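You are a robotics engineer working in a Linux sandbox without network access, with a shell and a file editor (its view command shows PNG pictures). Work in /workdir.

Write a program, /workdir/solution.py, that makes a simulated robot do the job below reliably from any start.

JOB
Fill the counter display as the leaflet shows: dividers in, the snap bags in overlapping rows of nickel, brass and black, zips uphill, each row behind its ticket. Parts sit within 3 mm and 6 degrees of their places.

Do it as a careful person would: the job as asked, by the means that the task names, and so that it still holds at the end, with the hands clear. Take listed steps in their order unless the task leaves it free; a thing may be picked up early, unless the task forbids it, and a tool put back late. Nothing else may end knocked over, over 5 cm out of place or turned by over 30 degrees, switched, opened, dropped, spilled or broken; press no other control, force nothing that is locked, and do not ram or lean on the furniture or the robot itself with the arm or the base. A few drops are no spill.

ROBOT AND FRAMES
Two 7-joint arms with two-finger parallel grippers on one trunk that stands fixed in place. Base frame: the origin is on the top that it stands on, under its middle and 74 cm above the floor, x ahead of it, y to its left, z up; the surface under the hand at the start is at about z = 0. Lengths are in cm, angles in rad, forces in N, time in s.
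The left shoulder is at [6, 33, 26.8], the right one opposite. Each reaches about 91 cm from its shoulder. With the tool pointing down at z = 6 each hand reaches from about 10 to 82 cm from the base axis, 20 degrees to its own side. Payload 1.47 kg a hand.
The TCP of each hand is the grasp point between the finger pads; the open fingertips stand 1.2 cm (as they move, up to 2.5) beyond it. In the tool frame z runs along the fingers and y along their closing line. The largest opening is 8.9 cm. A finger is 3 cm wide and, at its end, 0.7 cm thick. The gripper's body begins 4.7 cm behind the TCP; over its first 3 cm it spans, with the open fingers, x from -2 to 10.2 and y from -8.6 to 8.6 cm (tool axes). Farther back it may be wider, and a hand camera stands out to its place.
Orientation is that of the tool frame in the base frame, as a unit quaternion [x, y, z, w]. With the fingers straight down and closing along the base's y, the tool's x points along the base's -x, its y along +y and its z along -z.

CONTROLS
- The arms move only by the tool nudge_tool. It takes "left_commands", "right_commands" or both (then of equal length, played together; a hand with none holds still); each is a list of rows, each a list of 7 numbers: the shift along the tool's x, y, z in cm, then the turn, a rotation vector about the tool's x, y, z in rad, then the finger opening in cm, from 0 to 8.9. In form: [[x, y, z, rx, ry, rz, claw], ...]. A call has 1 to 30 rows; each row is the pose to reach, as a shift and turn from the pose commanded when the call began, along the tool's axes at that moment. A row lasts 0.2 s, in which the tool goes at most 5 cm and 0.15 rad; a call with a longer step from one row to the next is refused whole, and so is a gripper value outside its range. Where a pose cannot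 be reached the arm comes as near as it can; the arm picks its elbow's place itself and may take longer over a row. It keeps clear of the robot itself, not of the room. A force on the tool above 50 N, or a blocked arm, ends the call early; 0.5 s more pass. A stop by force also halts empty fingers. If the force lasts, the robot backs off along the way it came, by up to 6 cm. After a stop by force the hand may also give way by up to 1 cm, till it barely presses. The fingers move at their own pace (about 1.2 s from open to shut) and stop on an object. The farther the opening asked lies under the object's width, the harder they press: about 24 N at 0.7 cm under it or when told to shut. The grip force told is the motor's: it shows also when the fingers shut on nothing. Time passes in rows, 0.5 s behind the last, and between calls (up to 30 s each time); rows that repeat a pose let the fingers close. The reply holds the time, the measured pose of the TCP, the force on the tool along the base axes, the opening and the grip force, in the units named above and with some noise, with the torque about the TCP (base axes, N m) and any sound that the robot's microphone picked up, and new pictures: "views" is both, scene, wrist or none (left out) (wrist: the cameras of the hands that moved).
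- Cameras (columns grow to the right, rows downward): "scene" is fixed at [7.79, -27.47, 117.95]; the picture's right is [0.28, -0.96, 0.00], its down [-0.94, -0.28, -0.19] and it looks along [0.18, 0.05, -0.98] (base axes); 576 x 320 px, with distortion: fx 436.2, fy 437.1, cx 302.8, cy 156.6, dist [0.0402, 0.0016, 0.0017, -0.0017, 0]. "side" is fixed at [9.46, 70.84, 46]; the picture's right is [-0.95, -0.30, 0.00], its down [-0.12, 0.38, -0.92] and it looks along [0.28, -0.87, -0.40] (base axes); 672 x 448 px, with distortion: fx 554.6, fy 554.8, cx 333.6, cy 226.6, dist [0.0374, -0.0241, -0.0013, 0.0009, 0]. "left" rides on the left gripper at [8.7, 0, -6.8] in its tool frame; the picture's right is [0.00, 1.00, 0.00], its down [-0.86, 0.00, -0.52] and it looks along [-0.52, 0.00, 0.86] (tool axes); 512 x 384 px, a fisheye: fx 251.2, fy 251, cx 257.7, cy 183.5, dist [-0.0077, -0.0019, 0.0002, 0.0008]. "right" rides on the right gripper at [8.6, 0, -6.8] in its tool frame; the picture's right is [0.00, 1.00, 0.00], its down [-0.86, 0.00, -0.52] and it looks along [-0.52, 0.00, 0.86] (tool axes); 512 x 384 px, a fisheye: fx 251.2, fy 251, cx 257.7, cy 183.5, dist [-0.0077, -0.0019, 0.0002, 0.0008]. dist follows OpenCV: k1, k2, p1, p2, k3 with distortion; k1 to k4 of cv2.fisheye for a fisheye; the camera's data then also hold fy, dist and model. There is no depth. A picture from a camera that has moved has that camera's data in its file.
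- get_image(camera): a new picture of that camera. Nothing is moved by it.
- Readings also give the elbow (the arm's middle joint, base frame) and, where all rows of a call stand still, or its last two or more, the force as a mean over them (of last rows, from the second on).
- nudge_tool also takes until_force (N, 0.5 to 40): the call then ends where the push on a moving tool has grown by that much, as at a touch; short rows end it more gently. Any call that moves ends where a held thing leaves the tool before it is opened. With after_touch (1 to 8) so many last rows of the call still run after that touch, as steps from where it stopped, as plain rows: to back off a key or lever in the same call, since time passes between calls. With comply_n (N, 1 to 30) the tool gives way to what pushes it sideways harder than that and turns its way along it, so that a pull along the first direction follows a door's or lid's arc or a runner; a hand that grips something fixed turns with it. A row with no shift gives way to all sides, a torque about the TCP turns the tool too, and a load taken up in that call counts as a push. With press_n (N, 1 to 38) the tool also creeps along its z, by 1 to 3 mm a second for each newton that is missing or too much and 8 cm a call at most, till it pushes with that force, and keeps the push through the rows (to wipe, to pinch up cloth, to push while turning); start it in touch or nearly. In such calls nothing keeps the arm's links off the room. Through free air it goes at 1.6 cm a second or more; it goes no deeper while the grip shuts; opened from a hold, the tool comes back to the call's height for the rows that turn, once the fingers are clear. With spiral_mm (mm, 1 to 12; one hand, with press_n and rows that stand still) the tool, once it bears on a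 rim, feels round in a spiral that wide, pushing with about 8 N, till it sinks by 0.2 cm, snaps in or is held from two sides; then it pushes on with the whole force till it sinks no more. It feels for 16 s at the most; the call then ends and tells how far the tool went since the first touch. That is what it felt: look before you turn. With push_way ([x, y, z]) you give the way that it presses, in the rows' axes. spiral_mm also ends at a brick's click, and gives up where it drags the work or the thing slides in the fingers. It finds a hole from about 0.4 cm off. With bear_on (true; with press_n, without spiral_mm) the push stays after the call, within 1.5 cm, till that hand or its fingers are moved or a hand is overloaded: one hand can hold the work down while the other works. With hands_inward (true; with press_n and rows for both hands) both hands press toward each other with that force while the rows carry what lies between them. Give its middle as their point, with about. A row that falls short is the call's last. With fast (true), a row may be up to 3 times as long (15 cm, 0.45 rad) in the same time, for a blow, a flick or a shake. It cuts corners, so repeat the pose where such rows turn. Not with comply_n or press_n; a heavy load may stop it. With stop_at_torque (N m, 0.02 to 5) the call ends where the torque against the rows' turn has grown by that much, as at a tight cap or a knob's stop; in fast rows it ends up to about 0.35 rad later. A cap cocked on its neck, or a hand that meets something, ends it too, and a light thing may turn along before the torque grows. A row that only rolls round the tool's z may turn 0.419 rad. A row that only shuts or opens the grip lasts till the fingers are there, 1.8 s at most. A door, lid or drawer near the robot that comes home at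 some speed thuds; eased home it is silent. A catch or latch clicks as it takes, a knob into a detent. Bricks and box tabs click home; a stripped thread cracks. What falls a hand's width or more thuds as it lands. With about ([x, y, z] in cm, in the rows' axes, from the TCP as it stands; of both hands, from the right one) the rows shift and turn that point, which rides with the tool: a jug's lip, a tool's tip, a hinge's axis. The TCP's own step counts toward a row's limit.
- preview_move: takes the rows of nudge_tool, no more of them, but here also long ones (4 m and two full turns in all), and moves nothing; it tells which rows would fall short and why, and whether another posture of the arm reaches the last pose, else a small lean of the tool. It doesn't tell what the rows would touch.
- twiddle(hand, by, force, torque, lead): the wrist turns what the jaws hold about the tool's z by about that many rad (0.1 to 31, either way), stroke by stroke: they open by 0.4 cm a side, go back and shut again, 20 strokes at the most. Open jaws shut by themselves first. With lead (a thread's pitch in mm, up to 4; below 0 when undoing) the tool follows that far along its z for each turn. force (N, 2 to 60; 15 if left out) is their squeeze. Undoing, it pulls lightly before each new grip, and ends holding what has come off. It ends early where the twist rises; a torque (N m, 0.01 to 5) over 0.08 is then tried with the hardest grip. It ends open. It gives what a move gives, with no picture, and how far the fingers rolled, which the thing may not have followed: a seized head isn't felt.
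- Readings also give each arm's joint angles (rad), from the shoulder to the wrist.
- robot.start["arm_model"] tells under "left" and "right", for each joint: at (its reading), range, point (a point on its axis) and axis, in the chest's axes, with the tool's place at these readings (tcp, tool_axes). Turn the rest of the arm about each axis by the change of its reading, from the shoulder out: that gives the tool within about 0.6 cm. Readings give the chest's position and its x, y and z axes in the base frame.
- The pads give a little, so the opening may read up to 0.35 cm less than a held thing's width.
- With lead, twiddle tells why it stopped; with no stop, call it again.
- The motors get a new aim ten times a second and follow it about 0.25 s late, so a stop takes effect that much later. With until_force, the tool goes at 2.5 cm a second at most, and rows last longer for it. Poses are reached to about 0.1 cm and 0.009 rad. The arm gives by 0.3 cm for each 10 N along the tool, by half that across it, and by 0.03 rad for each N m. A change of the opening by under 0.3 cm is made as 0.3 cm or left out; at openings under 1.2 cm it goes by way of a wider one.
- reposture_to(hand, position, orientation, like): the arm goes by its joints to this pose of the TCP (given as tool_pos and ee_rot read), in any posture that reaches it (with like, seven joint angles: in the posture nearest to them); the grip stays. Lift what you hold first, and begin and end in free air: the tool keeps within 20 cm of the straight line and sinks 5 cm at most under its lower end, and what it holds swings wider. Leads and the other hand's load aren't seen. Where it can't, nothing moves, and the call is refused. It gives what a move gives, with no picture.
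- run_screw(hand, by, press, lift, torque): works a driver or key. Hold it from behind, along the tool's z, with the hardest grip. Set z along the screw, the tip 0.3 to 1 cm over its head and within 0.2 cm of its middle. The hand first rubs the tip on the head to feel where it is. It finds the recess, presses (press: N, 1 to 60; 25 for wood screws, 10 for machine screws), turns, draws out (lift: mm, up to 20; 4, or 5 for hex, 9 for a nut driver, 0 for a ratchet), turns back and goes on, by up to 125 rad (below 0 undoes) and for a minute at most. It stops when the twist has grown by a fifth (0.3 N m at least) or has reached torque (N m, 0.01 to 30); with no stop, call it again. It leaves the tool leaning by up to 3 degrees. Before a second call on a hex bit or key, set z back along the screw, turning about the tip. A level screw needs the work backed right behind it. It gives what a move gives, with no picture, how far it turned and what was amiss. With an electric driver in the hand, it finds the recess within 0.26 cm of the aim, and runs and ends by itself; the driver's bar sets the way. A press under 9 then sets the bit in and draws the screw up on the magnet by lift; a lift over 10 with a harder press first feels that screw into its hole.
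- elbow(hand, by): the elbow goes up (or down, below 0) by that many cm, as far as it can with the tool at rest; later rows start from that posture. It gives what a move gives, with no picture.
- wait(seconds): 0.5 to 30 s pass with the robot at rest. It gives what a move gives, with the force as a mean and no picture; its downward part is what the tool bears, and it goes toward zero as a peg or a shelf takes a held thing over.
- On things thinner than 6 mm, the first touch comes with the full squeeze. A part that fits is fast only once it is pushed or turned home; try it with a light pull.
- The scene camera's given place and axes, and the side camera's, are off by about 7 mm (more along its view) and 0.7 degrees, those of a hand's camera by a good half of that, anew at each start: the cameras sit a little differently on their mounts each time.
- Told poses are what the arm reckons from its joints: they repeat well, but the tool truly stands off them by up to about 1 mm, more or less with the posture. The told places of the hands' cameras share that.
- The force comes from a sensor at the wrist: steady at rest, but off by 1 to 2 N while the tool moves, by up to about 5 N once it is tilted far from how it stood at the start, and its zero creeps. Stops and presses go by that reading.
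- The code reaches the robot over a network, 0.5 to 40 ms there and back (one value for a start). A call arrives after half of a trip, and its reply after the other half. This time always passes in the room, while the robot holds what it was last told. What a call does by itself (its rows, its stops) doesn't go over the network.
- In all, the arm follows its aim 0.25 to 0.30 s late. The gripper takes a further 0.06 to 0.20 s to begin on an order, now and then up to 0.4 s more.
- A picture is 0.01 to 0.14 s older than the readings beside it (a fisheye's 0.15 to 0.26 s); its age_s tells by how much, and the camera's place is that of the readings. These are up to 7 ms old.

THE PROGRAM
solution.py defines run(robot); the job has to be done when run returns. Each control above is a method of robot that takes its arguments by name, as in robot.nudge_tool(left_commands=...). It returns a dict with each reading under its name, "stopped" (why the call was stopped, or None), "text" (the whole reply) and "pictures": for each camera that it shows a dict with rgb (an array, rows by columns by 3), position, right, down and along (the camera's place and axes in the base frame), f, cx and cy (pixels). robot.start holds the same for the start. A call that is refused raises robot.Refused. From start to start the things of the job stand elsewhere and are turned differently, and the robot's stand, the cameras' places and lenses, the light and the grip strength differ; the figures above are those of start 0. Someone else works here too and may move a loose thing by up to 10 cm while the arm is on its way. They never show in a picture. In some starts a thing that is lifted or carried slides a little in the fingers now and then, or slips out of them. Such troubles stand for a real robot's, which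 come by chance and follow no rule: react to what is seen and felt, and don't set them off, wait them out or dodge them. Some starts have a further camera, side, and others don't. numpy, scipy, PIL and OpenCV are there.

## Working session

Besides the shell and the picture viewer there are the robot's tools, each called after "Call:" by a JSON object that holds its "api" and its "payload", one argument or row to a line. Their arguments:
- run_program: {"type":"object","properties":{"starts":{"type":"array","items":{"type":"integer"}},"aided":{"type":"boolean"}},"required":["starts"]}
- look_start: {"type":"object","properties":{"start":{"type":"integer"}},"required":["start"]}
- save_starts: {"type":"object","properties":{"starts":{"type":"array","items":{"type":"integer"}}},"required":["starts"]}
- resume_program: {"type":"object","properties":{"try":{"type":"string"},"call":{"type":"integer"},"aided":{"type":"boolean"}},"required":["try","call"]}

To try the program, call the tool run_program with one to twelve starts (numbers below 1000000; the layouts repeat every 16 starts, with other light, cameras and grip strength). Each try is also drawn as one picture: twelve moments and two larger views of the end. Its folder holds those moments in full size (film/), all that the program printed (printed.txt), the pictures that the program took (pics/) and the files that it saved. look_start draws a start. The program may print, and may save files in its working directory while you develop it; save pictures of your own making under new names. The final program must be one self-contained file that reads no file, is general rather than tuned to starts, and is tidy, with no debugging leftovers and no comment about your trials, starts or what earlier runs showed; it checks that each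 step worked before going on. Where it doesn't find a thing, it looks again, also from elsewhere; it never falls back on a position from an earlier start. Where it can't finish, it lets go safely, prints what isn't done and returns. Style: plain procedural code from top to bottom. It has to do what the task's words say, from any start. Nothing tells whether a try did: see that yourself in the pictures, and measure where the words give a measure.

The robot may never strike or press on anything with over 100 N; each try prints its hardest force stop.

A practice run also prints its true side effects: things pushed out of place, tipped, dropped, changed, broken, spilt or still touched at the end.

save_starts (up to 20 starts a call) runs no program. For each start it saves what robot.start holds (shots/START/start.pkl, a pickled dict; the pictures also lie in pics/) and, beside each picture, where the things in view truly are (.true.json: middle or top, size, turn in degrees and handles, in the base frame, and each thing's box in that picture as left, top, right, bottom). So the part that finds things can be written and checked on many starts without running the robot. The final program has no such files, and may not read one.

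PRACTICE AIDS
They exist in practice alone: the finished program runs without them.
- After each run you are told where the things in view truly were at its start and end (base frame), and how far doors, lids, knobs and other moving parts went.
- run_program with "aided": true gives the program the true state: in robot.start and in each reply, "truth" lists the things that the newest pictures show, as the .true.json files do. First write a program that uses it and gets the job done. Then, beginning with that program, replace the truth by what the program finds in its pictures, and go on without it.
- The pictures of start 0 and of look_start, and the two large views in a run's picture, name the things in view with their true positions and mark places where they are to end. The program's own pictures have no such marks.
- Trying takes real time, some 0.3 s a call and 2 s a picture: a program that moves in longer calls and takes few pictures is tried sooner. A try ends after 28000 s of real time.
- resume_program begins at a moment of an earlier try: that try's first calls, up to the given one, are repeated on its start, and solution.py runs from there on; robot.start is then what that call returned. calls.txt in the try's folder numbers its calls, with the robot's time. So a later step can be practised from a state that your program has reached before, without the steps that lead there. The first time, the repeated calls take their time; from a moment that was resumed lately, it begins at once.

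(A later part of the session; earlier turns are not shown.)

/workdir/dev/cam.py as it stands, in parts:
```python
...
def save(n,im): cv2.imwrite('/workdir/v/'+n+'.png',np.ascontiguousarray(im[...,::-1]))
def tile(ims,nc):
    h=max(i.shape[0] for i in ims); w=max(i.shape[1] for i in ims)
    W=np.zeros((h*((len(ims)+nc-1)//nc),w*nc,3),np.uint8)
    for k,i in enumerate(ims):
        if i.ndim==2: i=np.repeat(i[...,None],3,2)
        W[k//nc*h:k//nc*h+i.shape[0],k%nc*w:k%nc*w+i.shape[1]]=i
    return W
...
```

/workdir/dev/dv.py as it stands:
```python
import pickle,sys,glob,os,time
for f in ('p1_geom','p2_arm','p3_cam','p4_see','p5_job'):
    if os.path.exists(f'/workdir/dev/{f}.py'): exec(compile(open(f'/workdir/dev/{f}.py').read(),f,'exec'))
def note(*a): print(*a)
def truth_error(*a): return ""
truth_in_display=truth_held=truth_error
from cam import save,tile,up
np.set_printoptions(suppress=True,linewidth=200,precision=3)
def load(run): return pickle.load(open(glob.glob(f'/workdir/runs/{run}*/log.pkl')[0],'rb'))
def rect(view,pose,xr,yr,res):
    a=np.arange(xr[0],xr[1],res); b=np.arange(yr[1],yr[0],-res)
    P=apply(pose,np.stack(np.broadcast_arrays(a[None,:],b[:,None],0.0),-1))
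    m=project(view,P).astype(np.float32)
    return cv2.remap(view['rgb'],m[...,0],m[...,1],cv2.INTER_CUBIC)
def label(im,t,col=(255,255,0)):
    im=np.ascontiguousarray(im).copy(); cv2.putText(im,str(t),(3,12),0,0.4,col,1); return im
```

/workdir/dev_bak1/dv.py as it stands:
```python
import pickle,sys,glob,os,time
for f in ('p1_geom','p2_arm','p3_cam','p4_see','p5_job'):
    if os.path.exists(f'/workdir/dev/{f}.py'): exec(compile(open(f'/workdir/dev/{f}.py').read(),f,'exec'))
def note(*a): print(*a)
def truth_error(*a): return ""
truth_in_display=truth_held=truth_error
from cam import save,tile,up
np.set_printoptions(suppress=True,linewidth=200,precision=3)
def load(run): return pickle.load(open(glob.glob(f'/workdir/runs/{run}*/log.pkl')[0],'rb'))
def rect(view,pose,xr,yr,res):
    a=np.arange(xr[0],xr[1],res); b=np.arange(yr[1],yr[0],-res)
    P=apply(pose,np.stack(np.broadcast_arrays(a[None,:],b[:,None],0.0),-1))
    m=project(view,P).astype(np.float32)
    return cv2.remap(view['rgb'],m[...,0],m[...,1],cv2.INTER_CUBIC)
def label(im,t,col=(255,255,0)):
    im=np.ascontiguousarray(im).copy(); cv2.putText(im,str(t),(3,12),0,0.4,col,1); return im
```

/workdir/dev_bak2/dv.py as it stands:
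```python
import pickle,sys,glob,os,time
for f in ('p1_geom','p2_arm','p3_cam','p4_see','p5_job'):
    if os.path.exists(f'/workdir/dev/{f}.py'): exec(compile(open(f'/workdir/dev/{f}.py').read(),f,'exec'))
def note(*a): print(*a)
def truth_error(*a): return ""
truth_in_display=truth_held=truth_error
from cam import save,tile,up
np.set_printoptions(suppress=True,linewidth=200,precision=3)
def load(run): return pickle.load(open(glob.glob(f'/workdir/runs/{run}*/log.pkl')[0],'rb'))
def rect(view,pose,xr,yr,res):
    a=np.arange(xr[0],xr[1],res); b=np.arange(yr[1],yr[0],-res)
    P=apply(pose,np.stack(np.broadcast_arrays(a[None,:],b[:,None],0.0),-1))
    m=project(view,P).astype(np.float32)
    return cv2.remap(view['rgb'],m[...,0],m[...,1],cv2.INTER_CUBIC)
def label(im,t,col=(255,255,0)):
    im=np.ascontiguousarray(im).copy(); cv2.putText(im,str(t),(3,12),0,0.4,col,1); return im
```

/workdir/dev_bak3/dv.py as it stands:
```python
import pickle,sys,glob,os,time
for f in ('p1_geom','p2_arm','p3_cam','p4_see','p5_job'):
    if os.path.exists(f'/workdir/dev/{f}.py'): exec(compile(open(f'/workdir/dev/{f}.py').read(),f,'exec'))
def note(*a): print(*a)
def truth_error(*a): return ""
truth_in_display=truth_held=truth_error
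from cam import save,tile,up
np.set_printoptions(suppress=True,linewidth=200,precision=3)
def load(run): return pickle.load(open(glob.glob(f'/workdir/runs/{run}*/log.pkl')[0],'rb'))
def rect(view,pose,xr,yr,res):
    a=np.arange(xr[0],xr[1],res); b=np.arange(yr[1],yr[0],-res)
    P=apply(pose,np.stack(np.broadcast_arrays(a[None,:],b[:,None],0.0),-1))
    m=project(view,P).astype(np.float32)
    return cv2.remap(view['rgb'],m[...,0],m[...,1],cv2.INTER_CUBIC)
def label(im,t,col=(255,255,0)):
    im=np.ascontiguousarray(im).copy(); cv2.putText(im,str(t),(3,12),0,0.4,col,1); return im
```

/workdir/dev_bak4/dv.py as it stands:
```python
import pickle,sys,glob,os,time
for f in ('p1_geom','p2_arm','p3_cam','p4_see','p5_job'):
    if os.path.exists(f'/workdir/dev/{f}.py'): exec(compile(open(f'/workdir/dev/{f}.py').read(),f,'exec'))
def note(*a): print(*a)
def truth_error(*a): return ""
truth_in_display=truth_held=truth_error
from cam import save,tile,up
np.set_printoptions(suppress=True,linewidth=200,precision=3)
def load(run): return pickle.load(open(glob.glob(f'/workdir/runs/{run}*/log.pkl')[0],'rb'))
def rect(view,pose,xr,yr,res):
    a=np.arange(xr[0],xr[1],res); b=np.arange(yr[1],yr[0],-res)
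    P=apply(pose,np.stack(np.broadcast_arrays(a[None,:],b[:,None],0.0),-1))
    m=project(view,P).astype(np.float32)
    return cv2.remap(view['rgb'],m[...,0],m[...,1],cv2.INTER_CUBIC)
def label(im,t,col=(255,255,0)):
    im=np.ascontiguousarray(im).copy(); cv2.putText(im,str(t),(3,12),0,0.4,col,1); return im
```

```bash
cd /workdir; for d in runs/027_*; do echo == $d; grep -E "^\[[0-9]+\|[0-9]+\] (divider at|  held|  stands|SETBACK|  plate)" $d/notes.txt | head -24 | cut -c1-200; done 2>/dev/null | head -150; cat dev/t26.py
```

```text
== runs/027_start36
[7|40]   plate 1.00 24 [ 44.54 -45.66   0.10] err [0.05 0.05] -0.6
[7|40] divider at [ 44.54 -45.66   0.00] plan ('right', array([ 0.00,  0.00, -1.00]), array([-0.32, -0.06,  0.00,  2.43, -0.00,  0.78, -2.07]))
[8|49]   plate 1.00 24 [ 44.57 -45.55   0.02] err [0.16 0.00] -0.5
[9|60]   held 1.00 20 [-0.01 -0.02  0.01] [ 0.00 -0.06 -0.23] 0.29 TRUE [-0.08  0.01  0.02] tilt 0
[10|62]   held 0.85 17 [-0.01 -0.03  0.01] [ 0.00 -0.05 -0.20] 0.29 TRUE [-0.03 -0.06  0.05] tilt 0
[10|75]   stands high by 0.01
[12|82]   plate 1.00 16 [ 41.01 -46.19  -0.00] err [ 0.11 -0.03] -0.5
[12|82] divider at [ 41.01 -46.19   0.00] plan ('right', array([ 0.00,  0.00, -1.00]), array([-0.36, -0.17,  0.00,  2.53, -0.00,  0.77, -2.11]))
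[13|86]   plate 1.00 24 [ 41.04 -46.20   0.03] err [ 0.09 -0.06] -0.5
[14|105]   held 1.00 20 [-0.00 -0.04  0.00] [ 0.00 -0.04 -0.05] 0.33 TRUE [-0.08 -0.02  0.04] tilt 0
[15|107]   held 1.00 20 [-0.00 -0.04  0.00] [ 0.01 -0.04 -0.04] 0.33 TRUE [-0.11 -0.12  0.03] tilt 0
[15|119]   stands high by 0.01
[46|384] SETBACK the brass bag slipped out of the fingers
[57|456]   plate 1.00 11 [ 32.85 -39.31  -0.03] err [0.01 0.05] -0.8
[58|461]   plate 1.00 5 [ 32.81 -39.31  -0.00] err [0.01 0.01] -0.0
[59|474]   held 1.00 3 [0.02 0.06 0.00] [-0.03 -0.00 -0.40] 0.2 TRUE [-0.14  0.05  0.08] tilt 0
[60|476]   held 1.00 3 [0.00 0.03 0.00] [ 0.00  0.00 -0.22] 0.2 TRUE [-0.15  0.02  0.02] tilt 0
[60|493]   stands high by -0.01
[62|500]   plate 0.91 10 [ 32.70 -47.17  -0.02] err [0.07 0.00] -2.7
[63|502]   plate 0.82 9 [ 32.77 -47.09  -0.01] err [-0.01  0.07] 2.6
[64|508]   plate 1.00 5 [ 32.74 -47.09  -0.00] err [-0.02  0.04] -0.7
[65|521]   held 1.00 3 [-0.00  0.03  0.00] [ 0.01  0.00 -0.22] 0.2 TRUE [-0.06  0.04 -0.01] tilt 0
[66|524]   held 1.00 3 [-0.00  0.03  0.00] [ 0.01  0.00 -0.22] 0.2 TRUE [-0.13  0.02  0.05] tilt 0
[66|540]   stands high by 0.01
== runs/027_start41
[7|41]   plate 1.00 24 [ 44.48 -45.56   0.09] err [-0.06  0.02] -0.1
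[7|41] divider at [ 44.48 -45.56   0.00] plan ('right', array([ 0.00,  0.00, -1.00]), array([-0.32, -0.07,  0.00,  2.43, -0.00,  0.78,  1.19]))
[8|46]   plate 1.00 24 [ 44.49 -45.58   0.07] err [-0.08  0.02] -0.1
[9|57]   held 1.00 27 [ 0.02 -0.01  0.00] [ 0.00  0.03 -0.06] 0.29 TRUE [ 0.06 -0.04 -0.03] tilt 0
[10|59]   held 1.00 27 [ 0.02 -0.00  0.00] [ 0.00  0.02 -0.04] 0.29 TRUE [0.01 0.02 0.03] tilt 0
[10|72]   stands high by -0.00
[12|79]   plate 1.00 15 [ 40.87 -45.88  -0.00] err [-0.07  0.04] -0.0
[12|79] divider at [ 40.87 -45.88   0.00] plan ('right', array([ 0.00,  0.00, -1.00]), array([-0.35, -0.17,  0.00,  2.54, -0.00,  0.77,  1.15]))
[13|83]   plate 1.00 24 [ 40.87 -45.81   0.06] err [-0.01  0.03] -0.1
[14|94]   held 1.00 27 [ 0.01 -0.00  0.00] [-0.00  0.03 -0.04] 0.29 TRUE [0.03 0.03 0.04] tilt 0
[15|96]   held 1.00 27 [ 0.01 -0.00  0.00] [-0.00  0.03 -0.04] 0.29 TRUE [-0.01  0.02  0.04] tilt 0
[15|108]   stands high by -0.02
[58|510]   plate 1.00 11 [ 32.98 -39.53  -0.01] err [-0.08 -0.11] 0.2
[59|516]   plate 1.00 5 [ 33.02 -39.53  -0.00] err [-0.08 -0.08] -0.7
[60|528]   held 0.00 0 [0.00 0.00 0.00] [0.00 0.00 0.00] 0.2 TRUE [0.03 0.05 0.06] tilt 0
[61|530]   held 0.00 0 [0.00 0.00 0.00] [0.00 0.00 0.00] 0.2 TRUE [ 0.02 -0.01 -0.04] tilt 0
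[61|546]   stands high by -0.05
[63|553]   plate 1.00 11 [ 33.62 -47.27  -0.00] err [-0.02  0.13] -0.9
[64|555]   plate 1.00 11 [ 33.58 -47.31  -0.02] err [0.02 0.07] -1.5
[65|560]   plate 0.80 4 [ 33.35 -47.32   0.00] err [ 0.01 -0.16] -1.6
[66|575]   held 1.00 3 [-0.02 -0.00  0.00] [ 0.01 -0.00 -0.02] 0.2 TRUE [ 0.04 -0.01  0.01] tilt 0
[67|578]   held 1.00 3 [-0.03 -0.00  0.00] [ 0.01 -0.00 -0.03] 0.2 TRUE [-0.02  0.00  0.03] tilt 0
[67|590]   stands high by -0.01
[69|596]   plate 0.82 9 [ 34.01 -55.10  -0.02] err [-0.00  0.01] 0.4
== runs/027_start42
[7|42]   plate 1.00 24 [ 41.39 -48.49   0.09] err [-0.08 -0.10] 0.5
[7|42] divider at [ 41.39 -48.49   0.00] plan ('right', array([ 0.00,  0.00, -1.00]), array([-0.41, -0.13,  0.00,  2.49,  0.00,  0.78,  1.27]))
[8|47]   plate 1.00 24 [ 41.32 -48.51   0.04] err [-0.11 -0.04] 0.5
[9|58]   held 1.00 20 [ 0.00 -0.02  0.00] [0.00 0.01 0.18] 0.29 TRUE [0.12 0.11 0.01] tilt 0
[10|60]   held 1.00 20 [ 0.00 -0.02 -0.00] [0.00 0.00 0.19] 0.32 TRUE [0.18 0.09 0.01] tilt 0
[10|72]   stands high by 0.05
[12|79]   plate 1.00 15 [ 44.95 -48.99   0.00] err [-0.17 -0.18] 0.4
[12|79] divider at [ 44.95 -48.99   0.00] plan ('right', array([ 0.20,  0.00, -0.98]), array([-0.48,  0.03,  0.00,  2.30,  0.24,  0.90,  1.05]))
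[13|84]   plate 1.00 19 [ 44.93 -48.82   0.00] err [-0.00 -0.13] 0.5
[14|94]   held 0.67 12 [-0.00  0.01  0.00] [-0.00  0.01  0.29] 0.29 TRUE [-0.06  0.06 -0.01] tilt 0
[14|94] SETBACK the divider doesn't sit straight in the fingers
[15|108]   plate 1.00 14 [ 45.01 -48.97   0.00] err [-0.16 -0.13] 0.5
[15|108] divider at [ 45.01 -48.97   0.00] plan ('right', array([ 0.20,  0.00, -0.98]), array([-0.48,  0.03,  0.00,  2.30,  0.24,  0.90,  1.04]))
[16|112]   plate 1.00 19 [ 44.96 -48.87   0.00] err [-0.06 -0.07] 0.5
[17|123]   held 0.67 12 [ 0.00 -0.01  0.00] [0.00 0.01 0.14] 0.29 TRUE [ 0.04  0.06 -0.06] tilt 0
[17|123] SETBACK the divider doesn't sit straight in the fingers
[18|137]   plate 0.86 12 [ 45.13 -48.94   0.00] err [-0.13 -0.14] -0.4
[18|137] divider at [ 45.13 -48.94   0.00] plan ('right', array([ 0.20,  0.00, -0.98]), array([-0.48,  0.04,  0.00,  2.29,  0.24,  0.90,  1.05]))
[19|141]   plate 1.00 19 [ 45.13 -48.80   0.00] err [ 0.01 -0.13] -0.1
[20|152]   held 0.67 12 [ 0.00 -0.00  0.00] [-0.00  0.02  0.23] 0.29 TRUE [ 0.07 -0.00  0.03] tilt 0
[20|152] SETBACK the divider doesn't sit straight in the fingers
[21|166]   plate 1.00 14 [ 45.20 -48.97   0.00] err [-0.15 -0.22] 0.2
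[21|166] divider at [ 45.20 -48.97   0.00] plan ('right', array([ 0.20,  0.00, -0.98]), array([-0.48,  0.04,  0.00,  2.29,  0.24,  0.90,  1.04]))
[22|170]   plate 1.00 18 [ 45.18 -48.92   0.00] err [-0.10 -0.19] 0.1
== runs/027_start43
[7|41]   plate 1.00 24 [ 50.75 -49.59   0.07] err [ 0.11 -0.04] -0.1
[7|41] divider at [ 50.75 -49.59   0.00] plan ('right', array([ 0.00,  0.00, -1.00]), array([-0.36,  0.15,  0.00,  2.16,  0.00,  0.83,  1.34]))
[8|46]   plate 1.00 24 [ 50.74 -49.66   0.06] err [ 0.04 -0.03] -0.1
[9|57]   held 0.85 23 [-0.04  0.02  0.01] [ 0.00  0.05 -0.04] 0.29 TRUE [-0.04 -0.02  0.00] tilt 1
[10|59]   held 0.70 19 [-0.04  0.02  0.01] [-0.00  0.04 -0.04] 0.29 TRUE [ 0.04 -0.02 -0.02] tilt 0
[10|59] SETBACK the divider doesn't sit straight in the fingers
[11|73]   plate 0.86 12 [ 50.89 -49.72   0.00] err [-0.00 -0.09] -0.0
[11|73] divider at [ 50.89 -49.72   0.00] plan ('right', array([ 0.00,  0.00, -1.00]), array([-0.36,  0.16,  0.00,  2.15,  0.00,  0.83,  1.34]))
[12|77]   plate 0.95 18 [ 50.85 -49.76  -0.00] err [-0.05 -0.06] -0.1
[13|88]   held 0.81 22 [0.01 0.02 0.01] [-0.00  0.05 -0.04] 0.29 TRUE [ 0.08 -0.01  0.06] tilt 0
[14|90]   held 0.74 20 [0.01 0.02 0.01] [-0.00  0.05 -0.01] 0.29 TRUE [0.11 0.01 0.05] tilt 0
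[14|90] SETBACK the divider doesn't sit straight in the fingers
[15|104]   plate 1.00 14 [ 50.88 -49.74   0.00] err [0.06 0.03] -0.1
[15|104] divider at [ 50.88 -49.74   0.00] plan ('right', array([ 0.00,  0.00, -1.00]), array([-0.36,  0.16,  0.00,  2.15,  0.00,  0.83,  1.34]))
[16|108]   plate 1.00 24 [ 50.88 -49.80   0.04] err [0.00 0.02] -0.0
[17|119]   held 0.85 23 [-0.01  0.02  0.01] [ 0.00  0.05 -0.05] 0.29 TRUE [0.03 0.03 0.01] tilt 0
[18|121]   held 0.74 20 [-0.01  0.02  0.01] [-0.00  0.05 -0.04] 0.29 TRUE [ 0.04  0.03 -0.03] tilt 0
[18|121] SETBACK the divider doesn't sit straight in the fingers
[19|135]   plate 1.00 14 [ 50.93 -49.85   0.00] err [-0.04 -0.03] 0.1
[19|135] divider at [ 50.93 -49.85   0.00] plan ('right', array([ 0.00,  0.00, -1.00]), array([-0.36,  0.16,  0.00,  2.15,  0.00,  0.83,  1.33]))
[20|139]   plate 1.00 19 [ 50.93 -49.83   0.00] err [-0.03 -0.04] 0.1
[21|150]   held 0.93 25 [-0.01  0.02  0.01] [ 0.00  0.05 -0.08] 0.29 TRUE [0.04 0.06 0.03] tilt 0
[22|152]   held 0.74 20 [-0.01  0.02  0.01] [-0.00  0.05 -0.03] 0.29 TRUE [ 0.01  0.05 -0.00] tilt 0
[22|152] SETBACK the divider doesn't sit straight in the fingers
== runs/027_start45
[7|40]   plate 1.00 24 [ 44.33 -49.45   0.06] err [-0.04 -0.04] 0.5
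[7|40] divider at [ 44.33 -49.45   0.00] plan ('right', array([ 0.00,  0.00, -1.00]), array([-0.41, -0.03,  0.00,  2.38, -0.00,  0.78, -1.90]))
[8|47]   plate 1.00 24 [ 44.32 -49.36   0.03] err [ 0.04 -0.02] 0.5
[9|58]   held 1.00 27 [-0.02 -0.00 -0.00] [ 0.00  0.00 -0.00] 0.29 TRUE [-0.12 -0.01  0.02] tilt 0
[10|60]   held 1.00 27 [-0.02 -0.00  0.00] [-0.00 -0.00 -0.03] 0.29 TRUE [-0.10  0.01  0.05] tilt 0
[10|75]   stands high by 0.01
[12|83]   plate 1.00 21 [ 40.70 -49.09   0.10] err [0.01 0.00] 0.5
[12|83] divider at [ 40.70 -49.09   0.00] plan ('right', array([ 0.20,  0.00, -0.98]), array([-0.53, -0.08,  0.00,  2.42,  0.23,  0.90,  0.96]))
[13|89]   plate 1.00 24 [ 40.70 -49.23   0.05] err [-0.13 -0.01] 0.5
[14|100]   held 0.93 25 [ 0.02 -0.00  0.00] [ 0.00  0.00 -0.03] 0.29 TRUE [ 0.08 -0.03  0.04] tilt 0
[15|102]   held 1.00 27 [ 0.02 -0.01  0.00] [ 0.00  0.00 -0.07] 0.29 TRUE [0.02 0.06 0.01] tilt 0
[15|114]   stands high by 0.01
[34|276] SETBACK the fingers missed the brass bag
== runs/027_start51
[7|37]   plate 1.00 24 [38.94 26.02  0.07] err [0.03 0.06] -0.0
[7|37] divider at [38.94 26.02  0.00] plan ('left', array([ 0.00,  0.00, -1.00]), array([ 0.21, -0.30,  0.00,  2.66, -0.00,  0.78, -1.24]))
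[8|42]   plate 1.00 24 [38.95 25.91  0.06] err [-0.09  0.06] 0.1
[9|54]   held 1.00 20 [ 0.00  0.01 -0.00] [-0.00 -0.03 -0.29] 0.27 TRUE [ 0.01  0.01 -0.40] tilt 0
[10|56]   held 1.00 20 [ 0.00  0.01 -0.00] [-0.00 -0.03 -0.30] 0.27 TRUE [-0.02  0.05 -0.42] tilt 0
[10|70]   stands high by -0.01
[12|78]   plate 1.00 16 [35.34 25.42 -0.00] err [-0.07  0.06] -0.0
[12|78] divider at [35.34 25.42  0.00] plan ('left', array([ 0.00,  0.00, -1.00]), array([ 0.25, -0.43,  0.00,  2.76, -0.00,  0.80, -1.20]))
[13|83]   plate 1.00 24 [35.35 25.42  0.06] err [-0.08  0.06] -0.0
[14|94]   held 1.00 20 [0.00 0.01 0.00] [-0.00  0.02 -0.28] 0.27 TRUE [0.07 0.06 0.05] tilt 0
[15|96]   held 1.00 20 [0.00 0.01 0.00] [-0.00  0.02 -0.28] 0.27 TRUE [ 0.09 -0.01  0.03] tilt 0
[15|108]   stands high by -0.01
[19|162] SETBACK the left hand can't get there
[24|238] SETBACK the left hand can't get there
[29|301] SETBACK the left hand can't get there
[32|326] SETBACK the right hand's camera can't make out the display
[35|352] SETBACK the right hand's camera can't make out the display
[37|371] SETBACK the right hand's camera can't make out the display
[39|378] SETBACK the right hand's camera can't make out the display
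[41|385] SETBACK the right hand's camera can't make out the display
[43|392] SETBACK the right hand's camera can't make out the display
exec(open('dv.py').read())
ims=[]
for run,i,pitch in (('027_start42',14,-0.2),('027_start42',9,0),('027_start43',10,0),('027_start43',14,0)):
    L=load(run); v=L[i]['view']; part=divider()
    t=min([t for t in L[i]['truth'] if t['name']=='row divider'],key=lambda t:np.linalg.norm(t['centre']-v['tool'][0]))
    P=flat_pose(*t['centre'][:2],np.radians(t['yaw']+90),t['centre'][2]-2.7)
    P=min([chain(v['tool'],invert(g)) for _,g in part['grips']],key=lambda p:abs(p[1][2,2]-1)*100+abs(wrap(yaw_of(p[1])-yaw_of(P[1])))*0)
    pose,share,count=fit(v,P,part['held edges'],(9,5,3,2),(0.4,0.1,2.0,0.003,0.003,0.02))
    mid,pix,nor,con=measure(v,pose,part['held edges'],2,[])
    miss=((project(v,apply(pose,mid))-pix)*nor).sum(1)
    print(run,i,share,count,chain(invert(P),pose)[0]); print(np.c_[mid[:,:2],miss,con][:24].round(2).tolist())
    im=up(v['rgb'],3).copy()
    for p,m,c in zip(project(v,apply(pose,mid)),miss,con): cv2.circle(im,tuple((p*3+1).astype(int)),2,(0,255,0) if abs(m)<1 and c>0.025 else (255,0,0),-1)
    ims.append(im[:800,620:920])
save('a',tile(ims,4))
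```

View /workdir/start0/pics/000_scene.png

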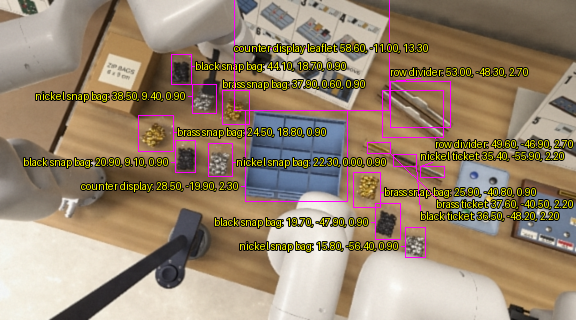

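```bash
cd /workdir; sed -n '/^\[15|108\]/,$p' runs/027_start51/notes.txt | cut -c1-230 | head -90; grep -A22 "^3 \|start 3\b" v/truth.txt | head -40
```

```text
[15|108]   lower short 0.79 [0.1, 0.3, 1.0]
[15|108]   stands high by -0.01
[16|111]   display 1.00 [27.72 55.50  0.03] -99.32
[16|111]   misfit 1.00 [-0.09  0.00  0.01] [-0.11 -0.05 -0.06] TRUE [4.11 0.88 2.90] yaw -180 tilt 0
[16|111] guesses nickel bag ['0.96 (6,21)', '0.95 (18,75)', '0.93 (32,82)', '0.57 (17,27)', '0.57 (14,83)']
[16|111]   route 2 [-0.77 -0.61  1.62  2.57 -2.50 -1.16 -0.51]
[17|118]   pile 0.54 [ 5.95 21.16  0.00] err [ 0.25 -0.86] 2.0
[17|118]   flap 0.109 0.021 shine 1.05
[17|118] nickel bag at [ 5.95 21.16  0.00] plan None
[17|118]   route 2 [ 0.18 -0.86  0.90  2.88 -2.50 -1.09  2.10]
[17|122] REFUSED reposture_to it found no way there; nothing moved [ 0.09 -0.63  1.24  2.58 -2.48 -1.07  1.16] [ 0.18 -0.86  0.90  2.88 -2.50 -1.09  2.10] [ 5.97 20.87 11.78]
[17|122] REFUSED reposture_to it found no way there; nothing moved [ 0.09 -0.63  1.24  2.58 -2.48 -1.07  1.16] [ 0.14 -0.75  1.07  2.73 -2.49 -1.08  1.63] [ 5.16 17.20 12.31]
[17|124] REFUSED reposture_to it found no way there; nothing moved [ 0.32 -0.55  0.99  2.70 -2.65 -0.97  1.87] [ 0.18 -0.86  0.90  2.88 -2.50 -1.09  2.10] [ 5.97 20.87 11.78]
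[17|132]   lower short 0.65 [-0.1, -0.2, -0.3]
[17|133]   lower short 0.64 [0.2, -0.1, 1.1]
[17|134]   drag [-4.60 -4.60  0.00] [ 0.01 -0.04 -0.16] [0.8, 1.0, 6.1]
[17|137]   dragged [0.9, 1.1, 10.2]
[17|139] REFUSED reposture_to it found no way there; nothing moved [ 0.51 -0.50  1.00  2.66 -2.64 -0.96  2.71] [-0.39 -0.22  1.14  2.77 -2.50 -0.93  0.25] [ 6.58 16.80 10.31]
[17|141] REFUSED reposture_to it found no way there; nothing moved [ 0.04 -0.37  1.08  2.72 -2.56 -0.95  1.46] [-0.39 -0.22  1.14  2.77 -2.50 -0.93  0.25] [ 6.58 16.80 10.31]
[17|141] REFUSED reposture_to it found no way there; nothing moved [ 0.04 -0.37  1.08  2.72 -2.56 -0.95  1.46] [-0.17 -0.29  1.11  2.74 -2.53 -0.94  0.86] [ 5.46 16.94 10.46]
[17|141] REFUSED reposture_to it found no way there; nothing moved [ 0.04 -0.37  1.08  2.72 -2.56 -0.95  1.46] [-0.07 -0.33  1.10  2.73 -2.54 -0.95  1.16] [ 4.90 16.93 10.63]
[17|142] REFUSED reposture_to it found no way there; nothing moved [ 0.14 -0.23  0.94  2.71 -2.63 -0.89  1.29] [-0.17 -0.29  1.11  2.74 -2.53 -0.94  0.86] [ 5.46 16.94 10.46]
[17|143] REFUSED reposture_to it found no way there; nothing moved [ 0.15 -0.17  0.84  2.72 -2.64 -0.88  1.02] [-0.39 -0.22  1.14  2.77 -2.50 -0.93  0.25] [ 6.58 16.80 10.31]
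[17|143] REFUSED reposture_to it found no way there; nothing moved [ 0.15 -0.17  0.84  2.72 -2.64 -0.88  1.02] [-0.12 -0.20  0.99  2.74 -2.57 -0.90  0.64] [ 6.00 16.93 10.45]
[17|144] REFUSED reposture_to it found no way there; nothing moved [ 0.15 -0.14  0.74  2.73 -2.63 -0.87  0.73] [-0.39 -0.22  1.14  2.77 -2.50 -0.93  0.25] [ 6.58 16.80 10.31]
[18|146]   pile 0.69 [ 1.35 16.47  0.00] err [ 0.17 -0.95] 0.5
[18|146]   flap 0.038 -0.012 shine 1.04
[18|146] nickel bag at [ 1.35 16.47  0.00] plan ('left', array([ 0.00, -0.19, -0.98]), array([ 0.58, -0.77,  1.12,  2.74, -2.50, -0.91,  1.14]))
[18|148] REFUSED reposture_to it found no way there; nothing moved [ 0.14 -0.10  0.65  2.75 -2.61 -0.87  0.41] [ 0.58 -0.77  1.12  2.74 -2.50 -0.91  1.14] [ 0.92 16.46 10.29]
[18|148] REFUSED reposture_to it found no way there; nothing moved [ 0.14 -0.10  0.65  2.75 -2.61 -0.87  0.41] [ 0.36 -0.44  0.89  2.74 -2.56 -0.89  0.78] [ 3.52 15.90 10.96]
[18|149] REFUSED reposture_to it found no way there; nothing moved [ 0.38 -0.44  0.88  2.74 -2.56 -0.89  0.78] [ 0.58 -0.77  1.12  2.74 -2.50 -0.91  1.14] [ 0.92 16.46 10.29]
[19|152]   pile 0.61 [ 1.20 16.42  0.00] err [ 0.12 -0.80] -0.5
[19|158]   gripped 4.75 19.8 [0.4, 0.2, 4.6]
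[19|162]   route None [-0.86 -0.09  0.00  2.49  0.28  0.65 -1.24]
[19|162]   route None [-1.82  0.68  1.27  1.95  2.50 -0.91  2.70]
[19|162]   route None [-0.86 -0.09  0.00  2.49  0.28  0.65 -1.24]
[19|162]   route None [-1.82  0.68  1.27  1.95  2.50 -0.91  2.70]
[19|162] SETBACK the left hand can't get there
[19|162] REFUSED reposture_to it found no way there; nothing moved [ 0.79 -0.60  1.00  2.68 -2.74 -0.88  1.45] [ 0.58 -0.77  1.13  2.74 -2.50 -0.91  1.14] [ 0.92 16.41 10.29]
[19|169]   lower short 0.10 [-0.2, -0.4, 0.2]
[19|172]   route 2 [-0.46 -0.22  1.24  2.74 -2.50 -0.94  0.23]
[19|174] REFUSED reposture_to it found no way there; nothing moved [-0.27 -0.52  1.17  2.67 -2.50 -0.97  0.46] [-0.46 -0.22  1.24  2.74 -2.50 -0.94  0.23] [ 6.58 16.47 10.31]
[20|176]   pile 0.67 [ 1.35 16.47  0.00] err [ 0.06 -0.95] 0.5
[20|176]   flap 0.043 0.005 shine 1.14
[20|176] nickel bag at [ 1.35 16.47  0.00] plan ('left', array([-0.00, -0.19, -0.98]), array([ 0.58, -0.77,  1.13,  2.74, -2.50, -0.91, -1.98]))
[20|177]   route 2 [ 0.58 -0.77  1.13  2.74 -2.50 -0.91 -1.98]
[21|182]   pile 0.67 [ 1.45 16.47  0.00] err [ 0.06 -1.05] -0.5
[21|189]   gripped 4.75 20.9 [0.4, 0.2, 4.1]
[21|193]   route None [-0.86 -0.09  0.00  2.49  0.28  0.65  1.90]
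[21|193]   route None [-1.82  0.68  1.27  1.95  2.50 -0.91 -0.44]
[21|193]   route 2 [-0.86 -0.09  0.00  2.49  0.28  0.65  1.90]
[21|193] REFUSED reposture_to it found no way there; nothing moved [ 0.66 -0.75  1.04  2.70 -2.59 -0.96 -1.90] [ 0.44 -0.41  0.37  1.92 -2.95 -1.01 -2.00] [26.42  3.41 39.83]
[21|198] REFUSED reposture_to it found no way there; nothing moved [ 0.42 -0.41  0.38  1.92 -2.94 -1.01 -2.01] [-0.86 -0.09  0.00  2.49  0.28  0.65  1.90] [34.73 62.74 12.49]
[21|198] REFUSED reposture_to it found no way there; nothing moved [ 0.42 -0.41  0.38  1.92 -2.94 -1.01 -2.01] [-0.22 -0.25  0.19  2.21 -1.33 -0.18 -0.06] [61.25 22.61 43.87]
[21|200] REFUSED reposture_to it found no way there; nothing moved [ 0.13 -0.33  0.27  2.07 -2.14 -0.58 -1.04] [-0.22 -0.25  0.19  2.21 -1.33 -0.18 -0.06] [61.25 22.61 43.87]
[21|202] REFUSED reposture_to it found no way there; nothing moved [-0.01 -0.29  0.20  2.14 -1.75 -0.37 -0.54] [-0.22 -0.25  0.19  2.21 -1.33 -0.18 -0.06] [61.25 22.61 43.87]
[21|206] REFUSED reposture_to it found no way there; nothing moved [-0.21 -0.28  0.24  2.32 -0.79 -0.19 -0.58] [-0.86 -0.09  0.00  2.49  0.28  0.65  1.90] [34.73 62.74 12.49]
[22|211]   display 1.00 [27.59 55.52  0.02] -99.34
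[22|216]   lower short 0.28 [-0.3, -0.2, 0.3]
[23|220]   display 1.00 [27.60 55.53  0.03] -99.39
[23|220]   misfit 0.73 [-0.05  0.50  0.00] [ 0.00  0.00 -1.00] TRUE [-8.26  6.44  3.20] yaw 0 tilt 22
[23|220] guesses brass bag ['0.94 (19,36)', '0.92 (33,74)', '0.90 (11,94)', '0.42 (25,103)']
[23|220]   route 2 [-1.28  0.75  1.47  2.46  2.50 -1.21  0.75]
[24|226]   pile 0.70 [18.89 35.86  0.00] err [-0.08 -0.92] 1.5
[24|226]   flap -0.003 0.081 shine 0.74
[24|226] brass bag at [18.89 35.86  0.00] plan ('left', array([ 0.00, -0.19, -0.98]), array([-1.64, -0.76,  1.11,  2.79, -2.50, -1.01,  1.94]))
[24|227]   route 2 [-1.64 -0.76  1.11  2.79 -2.50 -1.01  1.94]
[24|229] REFUSED reposture_to it found no way there; nothing moved [-1.33  0.23  1.32  2.47  2.14 -1.29  0.93] [-1.64 -0.76  1.11  2.79 -2.50 -1.01  1.94] [19.32 35.83 10.29]
[24|232] REFUSED reposture_to it found no way there; nothing moved [-1.39 -0.22  1.15  2.63 -0.15 -1.14  1.37] [-1.64 -0.76  1.11  2.79 -2.50 -1.01  1.94] [19.32 35.83 10.29]
[24|234] REFUSED reposture_to it found no way there; nothing moved [-1.42 -0.41  1.05  2.73 -1.33 -1.00  1.62] [-1.64 -0.76  1.11  2.79 -2.50 -1.01  1.94] [19.32 35.83 10.29]
[24|236] REFUSED reposture_to it found no way there; nothing moved [-1.48 -0.55  1.04  2.76 -1.94 -0.97  1.79] [-1.64 -0.76  1.11  2.79 -2.50 -1.01  1.94] [19.32 35.83 10.29]
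[24|238] SETBACK the left hand can't get there
[24|238]   route 2 [ 0.68  0.68 -1.44  2.47 -2.50 -1.20 -0.61]
[25|244]   pile 0.62 [18.86 35.79  0.00] err [-0.01 -0.95] 4.0
[25|244]   flap -0.000 0.070 shine 0.81
[25|244] brass bag at [18.86 35.79  0.00] plan ('left', array([-0.00, -0.50, -0.87]), array([ 1.81, -0.81, -1.61,  2.56,  2.50, -1.25,  0.82]))
[25|246]   route 2 [ 1.81 -0.81 -1.61  2.56  2.50 -1.25  0.82]
[26|255]   pile 0.61 [18.86 35.79  0.00] err [-0.01 -0.95] 3.0
[26|261]   gripped 4.81 20.9 [-0.3, 0.0, 0.2]
[26|264]   route 2 [-0.61 -0.18  0.00  2.52 -0.12  0.90  2.45]
[26|267] REFUSED reposture_to it found no way there; nothing moved [ 0.75 -0.64 -0.40  2.41  1.39 -0.60  1.60] [-0.61 -0.18  0.00  2.52 -0.12  0.90  2.45] [33.89 54.48 12.94]
[26|267] REFUSED reposture_to it found no way there; nothing moved [ 0.75 -0.64 -0.40  2.41  1.39 -0.60  1.60] [ 0.07 -0.41 -0.20  2.46  0.64  0.15  2.02] [56.56 41.91 36.94]
[27|274]   display 1.00 [27.65 55.60  0.03] -99.45
[28|282]   display 1.00 [27.66 55.57  0.03] -99.31
[28|282]   misfit 0.54 [-0.05  0.65 -0.00] [-0.00 -0.00  2.00] TRUE [-0.16  6.56  3.20] yaw 0 tilt 22
[28|282] guesses black bag ['0.88 (17,27)', '0.86 (14,83)', '0.82 (43,92)', '0.66 (18,75)', '0.66 (6,21)']
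[28|282]   route 3 [-0.77  0.84  1.53  2.46  2.50 -1.21  0.98]
[29|289]   pile 0.68 [17.00 26.56  0.00] err [-0.07 -1.06] -1.0
[29|289]   flap 0.002 0.050 shine 0.40
[29|289] black bag at [17.00 26.56  0.00] plan ('left', array([ 0.00, -0.19, -0.98]), array([ 1.95, -0.77, -1.10,  2.81,  2.50, -1.02, -1.97]))
```

```bash
cd /workdir; sed -n '/^\[33|/,$p' runs/027_start45/notes.txt | cut -c1-200 | head -60; ls runs/027_start45 runs/027_start45/film; head -30 v/truth.txt
```

```text
[33|257]   pile 0.72 [ 19.56 -39.54   0.00] err [-0.09 -0.94] 0.5
[33|257]   flap 0.000 0.034 shine 0.82
[33|257] brass bag at [ 19.56 -39.54   0.00] plan ('right', array([ 0.00, -0.19, -0.98]), array([-1.85, -0.76,  1.16,  2.74, -2.50, -0.99,  1.72]))
[33|259]   route 2 [ 1.16 -0.58 -1.15  2.74  2.50 -0.99 -2.71]
[34|267]   pile 0.52 [ 19.26 -39.54   0.00] err [-0.14 -1.24] 1.5
[34|273]   missed 4.13
[34|276] SETBACK the fingers missed the brass bag
[34|276]   route 2 [ 2.13 -0.39 -1.66  2.61  2.50 -1.07  0.10]
[35|282]   pile 0.48 [ 34.67 -40.65   0.00] err [18.65  3.10] 86.5
[35|282]   route 2 [-0.68 -0.16  0.00  2.61  0.47  0.98 -2.42]
[36|288]   pile 0.25 [ 42.61 -41.29   0.00] err [18.59 11.08] 0.0
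[38|294]   pile 0.76 [22.92 18.03  0.00] err [ 0.00 -1.03] 1.5
[38|294]   flap 0.008 0.053 shine 0.91
[38|294] brass bag at [22.92 18.03  0.00] plan ('right', array([-0.00, -0.35, -0.94]), array([ 1.12,  0.37,  0.00,  1.97,  0.49,  0.85, -1.84]))
[39|297]   pile 0.71 [22.99 18.05  0.00] err [-0.05 -0.98] 3.5
[39|304]   gripped 4.8 16.1 [0.9, 0.0, 2.4]
[40|310]   display 1.00 [ 26.72 -21.28   0.05] -94.47
[41|317]   display 1.00 [ 26.70 -21.29   0.03] -94.48
[41|317]   misfit 0.59 [-0.15  0.60  0.00] [ 0.00 -0.00  3.00] TRUE [-0.05  0.70  3.20] yaw -1 tilt 22
[41|317] guesses black bag ['0.86 (10,5)', '0.85 (39,18)', '0.62 (44,10)']
[42|321]   pile 0.49 [9.96 5.32 0.00] err [-0.08 -1.05] 1.0
[42|321]   flap -0.000 0.096 shine 0.45
[42|321] black bag at [9.96 5.32 0.00] plan ('right', array([ 0.00, -0.19, -0.98]), array([ 1.38, -0.01,  0.00,  2.44,  0.24,  0.81,  0.95]))
[42|322]   route 2 [ 1.38 -0.01  0.00  2.44  0.24  0.81  0.95]
[43|329]   pile 0.57 [9.84 5.19 0.00] err [ 0.02 -1.20] -2.0
[43|335]   gripped 4.8 15.3 [-0.1, -0.2, 0.4]
[43|338] REFUSED reposture_to it found no way there; nothing moved [ 1.29 -0.06  0.09  2.42  0.23  0.88  0.96] [ 1.18 -0.58 -0.58  2.81  2.50 -0.79 -1.96] [ 26.00 -29.52  12.51]
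[43|341] REFUSED reposture_to it found no way there; nothing moved [ 1.21 -0.32 -0.22  2.62  1.38  0.05 -0.50] [ 1.18 -0.58 -0.58  2.81  2.50 -0.79 -1.96] [ 26.00 -29.52  12.51]
[43|341] REFUSED reposture_to it found no way there; nothing moved [ 1.21 -0.32 -0.22  2.62  1.38  0.05 -0.50] [ 1.19 -0.45 -0.40  2.71  1.94 -0.37 -1.23] [ 39.85 -16.38  18.69]
[44|346]   display 1.00 [ 26.69 -21.20   0.09] -94.53
[45|353]   display 0.97 [ 26.74 -21.18   0.07] -94.55
[45|353]   misfit 0.50 [-0.25 -0.20  0.00] [ 0.00 -0.00 -1.00] TRUE [8.27 0.76 3.20] yaw -0 tilt 22
[45|353] guesses nickel bag ['0.92 (44,10)', '0.55 (39,18)', '0.50 (40,-73)']
[46|358]   pile 0.74 [43.86  9.57  0.00] err [ 0.02 -1.05] -1.0
[46|358]   flap -0.008 0.052 shine 1.02
[46|358] nickel bag at [43.86  9.57  0.00] plan ('right', array([-0.00, -0.35, -0.94]), array([ 0.75,  0.72,  0.00,  1.36,  0.22,  1.36, -2.56]))
[47|362]   pile 0.72 [43.86  9.62  0.00] err [-0.03 -1.04] -2.0
[47|368]   gripped 4.8 15.8 [0.0, -0.2, 0.5]
[48|376]   display 0.87 [ 26.72 -21.28   0.17] -94.15
[49|384]   display 0.86 [ 26.76 -21.39   0.08] -94.51
[49|384]   misfit 0.52 [ 0.00  0.40 -0.00] [-0.00 -0.00 -1.00] TRUE [-8.23 -5.06  3.20] yaw -0 tilt 23
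[49|384] guesses brass bag ['0.97 (20,-40)', '0.48 (30,26)', '0.43 (45,27)']
[49|384]   route 2 [ 0.24 -0.64  0.00  2.97 -0.31  1.17  2.61]
[50|392]   pile 0.50 [ 34.59 -40.61   0.00] err [18.62  3.03] -88.0
[51|395]   pile 0.26 [ 43.18 -41.43   0.00] err [18.69 11.65] 1.0
[52|398]   pile 0.38 [ 32.18 -40.53   0.00] err [18.75  0.62] -84.0
[54|404] sweep (0, 0) ['0.56 (43,-40)', '0.52 (43,-45)']
[55|408]   pile 0.36 [ 32.19 -40.63   0.00] err [18.85  0.63] -84.0
[56|411]   pile 0.25 [ 43.04 -43.78   0.00] err [21.04 11.72] -1.0
[57|413]   pile 0.38 [ 32.17 -40.23   0.00] err [18.45  0.58] -84.0
[58|416]   pile 0.26 [ 43.05 -43.59   0.00] err [20.85 11.71] 1.0
[59|419]   pile 0.36 [ 32.15 -40.04   0.00] err [18.27  0.54] -85.0
[60|422]   pile 0.26 [ 43.10 -43.51   0.00] err [20.76 11.76] 0.0
[61|425]   pile 0.38 [ 32.15 -40.31   0.00] err [18.53  0.57] -84.0
[62|427]   pile 0.27 [ 43.04 -43.72   0.00] err [20.98 11.71] 0.0
[63|431] sweep (4, 28) ['0.69 (30,27)', '0.58 (45,27)', '0.54 (33,27)', '0.54 (38,27)', '0.50 (41,27)']
[65|440]   route 2 [-0.92 -0.19  0.00  2.19  0.27  1.51 -2.56]
[66|445] sweep (4, -28) []
[67|450] sweep (-14, 36) []
[68|455] sweep (-14, -36) []
runs/027_start45:
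calls.txt
film
film.png
log.pkl
notes.txt
pics
printed.txt
solution.py
st.pkl

runs/027_start45/film:
00_0s.png
01_20s.png
02_46s.png
03_68s.png
04_94s.png
05_116s.png
06_157s.png
07_199s.png
08_251s.png
09_314s.png
10_392s.png
11_478s.png
--- 0 L [38.98, -3.86, 33.3] [0.0, 1.0, 0.0, 0.0] R [6.82, -73.05, 34.04] [0.0, 1.0, 0.0, 0.0] chest [-0.01, 0.0, 26.8] scene [  7.79 -27.47 117.95] (320, 576, 3) (384, 512, 3) 251.2 fisheye
    black snap bag [19.7, -47.9, 0.9] [5.1, 8.8, 1.7] -93.0 1 [-0.1, 1.8]
    black snap bag [20.9, 9.1, 0.9] [5.1, 8.8, 1.7] -74.0 1 [-0.1, 1.8]
    black snap bag [44.1, 18.7, 0.9] [5.1, 8.8, 1.7] -73.0 1 [-0.1, 1.8]
    black ticket [36.5, -48.2, 2.2] [6.0, 0.2, 3.6] -98.0 0 [0.4, 4.0]
    brass snap bag [24.5, 18.8, 0.9] [5.1, 8.8, 1.7] -117.0 1 [-0.1, 1.8]
    brass snap bag [25.9, -40.8, 0.9] [5.1, 8.8, 1.7] 90.0 1 [-0.1, 1.8]
    brass snap bag [37.9, 0.6, 0.9] [5.1, 8.8, 1.7] -91.0 1 [-0.1, 1.8]
    brass ticket [37.6, -40.5, 2.2] [6.0, 0.2, 3.6] -98.0 0 [0.4, 4.0]
    counter display [28.5, -19.9, 2.3] [25.0, 22.7, 4.6] -80.0 0 [0.0, 4.6]
    counter display leaflet [58.6, -11.0, 13.3] [42.0, 19.3, 26.5] -98.0 0 [0.0, 26.5]
    nickel snap bag [15.8, -56.4, 0.9] [5.1, 8.8, 1.7] -79.0 1 [-0.1, 1.8]
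    nickel snap bag [22.3, 0.0, 0.9] [5.1, 8.8, 1.7] -80.0 1 [-0.1, 1.8]
    nickel snap bag [38.5, 9.4, 0.9] [5.1, 8.8, 1.7] -94.0 1 [-0.1, 1.8]
    nickel ticket [35.4, -55.9, 2.2] [6.0, 0.2, 3.6] -98.0 0 [0.4, 4.0]
    row divider [49.6, -46.9, 2.7] [0.3, 20.0, 4.6] -22.0 0 [0.4, 5.0]
    row divider [53.0, -48.3, 2.7] [0.3, 20.0, 4.6] -22.0 0 [0.4, 5.0]
--- 1 L [46.28, -0.18, 28.92] [0.0, 1.0, 0.0, 0.0] R [36.29, -44.99, 35.17] [0.0, 1.0, 0.0, 0.001] chest [0.01, -0.02, 26.8] scene [-15.91 -33.39 141.37] (320, 576, 3) (384, 512, 3) 251.2 fisheye
    black snap bag [21.9, -47.7, 0.9] [5.1, 8.8, 1.7] -91.0 1 [-0.1, 1.8]
    black snap bag [21.9, 10.2, 0.9] [5.1, 8.8, 1.7] -87.0 1 [-0.1, 1.8]
    black snap bag [36.7, 17.9, 0.9] [5.1, 8.8, 1.7] -17.0 1 [-0.1, 1.8]
    black ticket [33.9, -48.3, 2.2] [6.0, 0.2, 3.6] -84.0 0 [0.4, 4.0]
    brass snap bag [16.8, 17.5, 0.9] [5.1, 8.8, 1.7] -92.0 1 [-0.1, 1.8]
    brass snap bag [22.0, -40.8, 0.9] [5.1, 8.8, 1.7] -88.0 1 [-0.1, 1.8]
    brass snap bag [40.4, 0.0, 0.9] [5.1, 8.8, 1.7] -85.0 1 [-0.1, 1.8]
    brass ticket [33.0, -40.5, 2.2] [6.0, 0.2, 3.6] -84.0 0 [0.4, 4.0]
    counter display [35.8, -19.7, 2.3] [25.0, 22.7, 4.6] 19.0 0 [0.0, 4.6]
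    counter display leaflet [66.0, -19.9, 13.3] [42.0, 19.3, 26.5] -86.0 0 [0.0, 26.5]
    nickel snap bag [18.9, -56.4, 0.9] [5.1, 8.8, 1.7] -98.0 1 [-0.1, 1.8]
    nickel snap bag [19.0, 0.8, 0.9] [5.1, 8.8, 1.7] -96.0 1 [-0.1, 1.8]
```

```bash
cd /workdir/dev; cat > t27.py <<'E'
exec(open('dv.py').read())
L=load('027_start45')
ims=[]
for i in (33,34,35,50,66):
    v=L[i]['view']; print(i,v['tool'][0],[ (t['centre'],t['yaw'],t['tilt']) for t in L[i]['truth'] if t['name']=='brass snap bag'])
    ims.append(label(v['rgb'],i))
from PIL import Image
ims.append(cv2.resize(np.array(Image.open('/workdir/runs/027_start45/film/10_392s.png').convert('RGB')),(512,384)))
save('a',tile(ims,3))
E
python3 t27.py
```

```text
33 [ 22.71 -35.21  10.22] [([23.8, 17.5, 0.9], -121.0, 1), ([33.2, -21.8, 3.2], -95.0, 22), ([20.5, -39.5, 0.9], -82.0, 1)]
34 [ 19.97 -39.47  10.3 ] [([23.8, 17.5, 0.9], -121.0, 1), ([33.2, -21.8, 3.2], -95.0, 22), ([20.5, -39.5, 0.9], -82.0, 1)]
35 [ 22.79 -35.3   10.27] [([23.8, 17.5, 0.9], -121.0, 1), ([33.2, -21.8, 3.2], -95.0, 22), ([11.9, -37.3, 0.9], -82.0, 1)]
50 [ 22.72 -35.15  10.29] [([27.4, -21.3, 3.2], -95.0, 22), ([33.2, -21.8, 3.2], -95.0, 22), ([11.9, -37.3, 0.9], -82.0, 1)]
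66 [ 30.87 -55.    24.43] [([27.4, -21.3, 3.2], -95.0, 22), ([33.2, -21.8, 3.2], -95.0, 22), ([11.9, -37.3, 0.9], -82.0, 1)]
```

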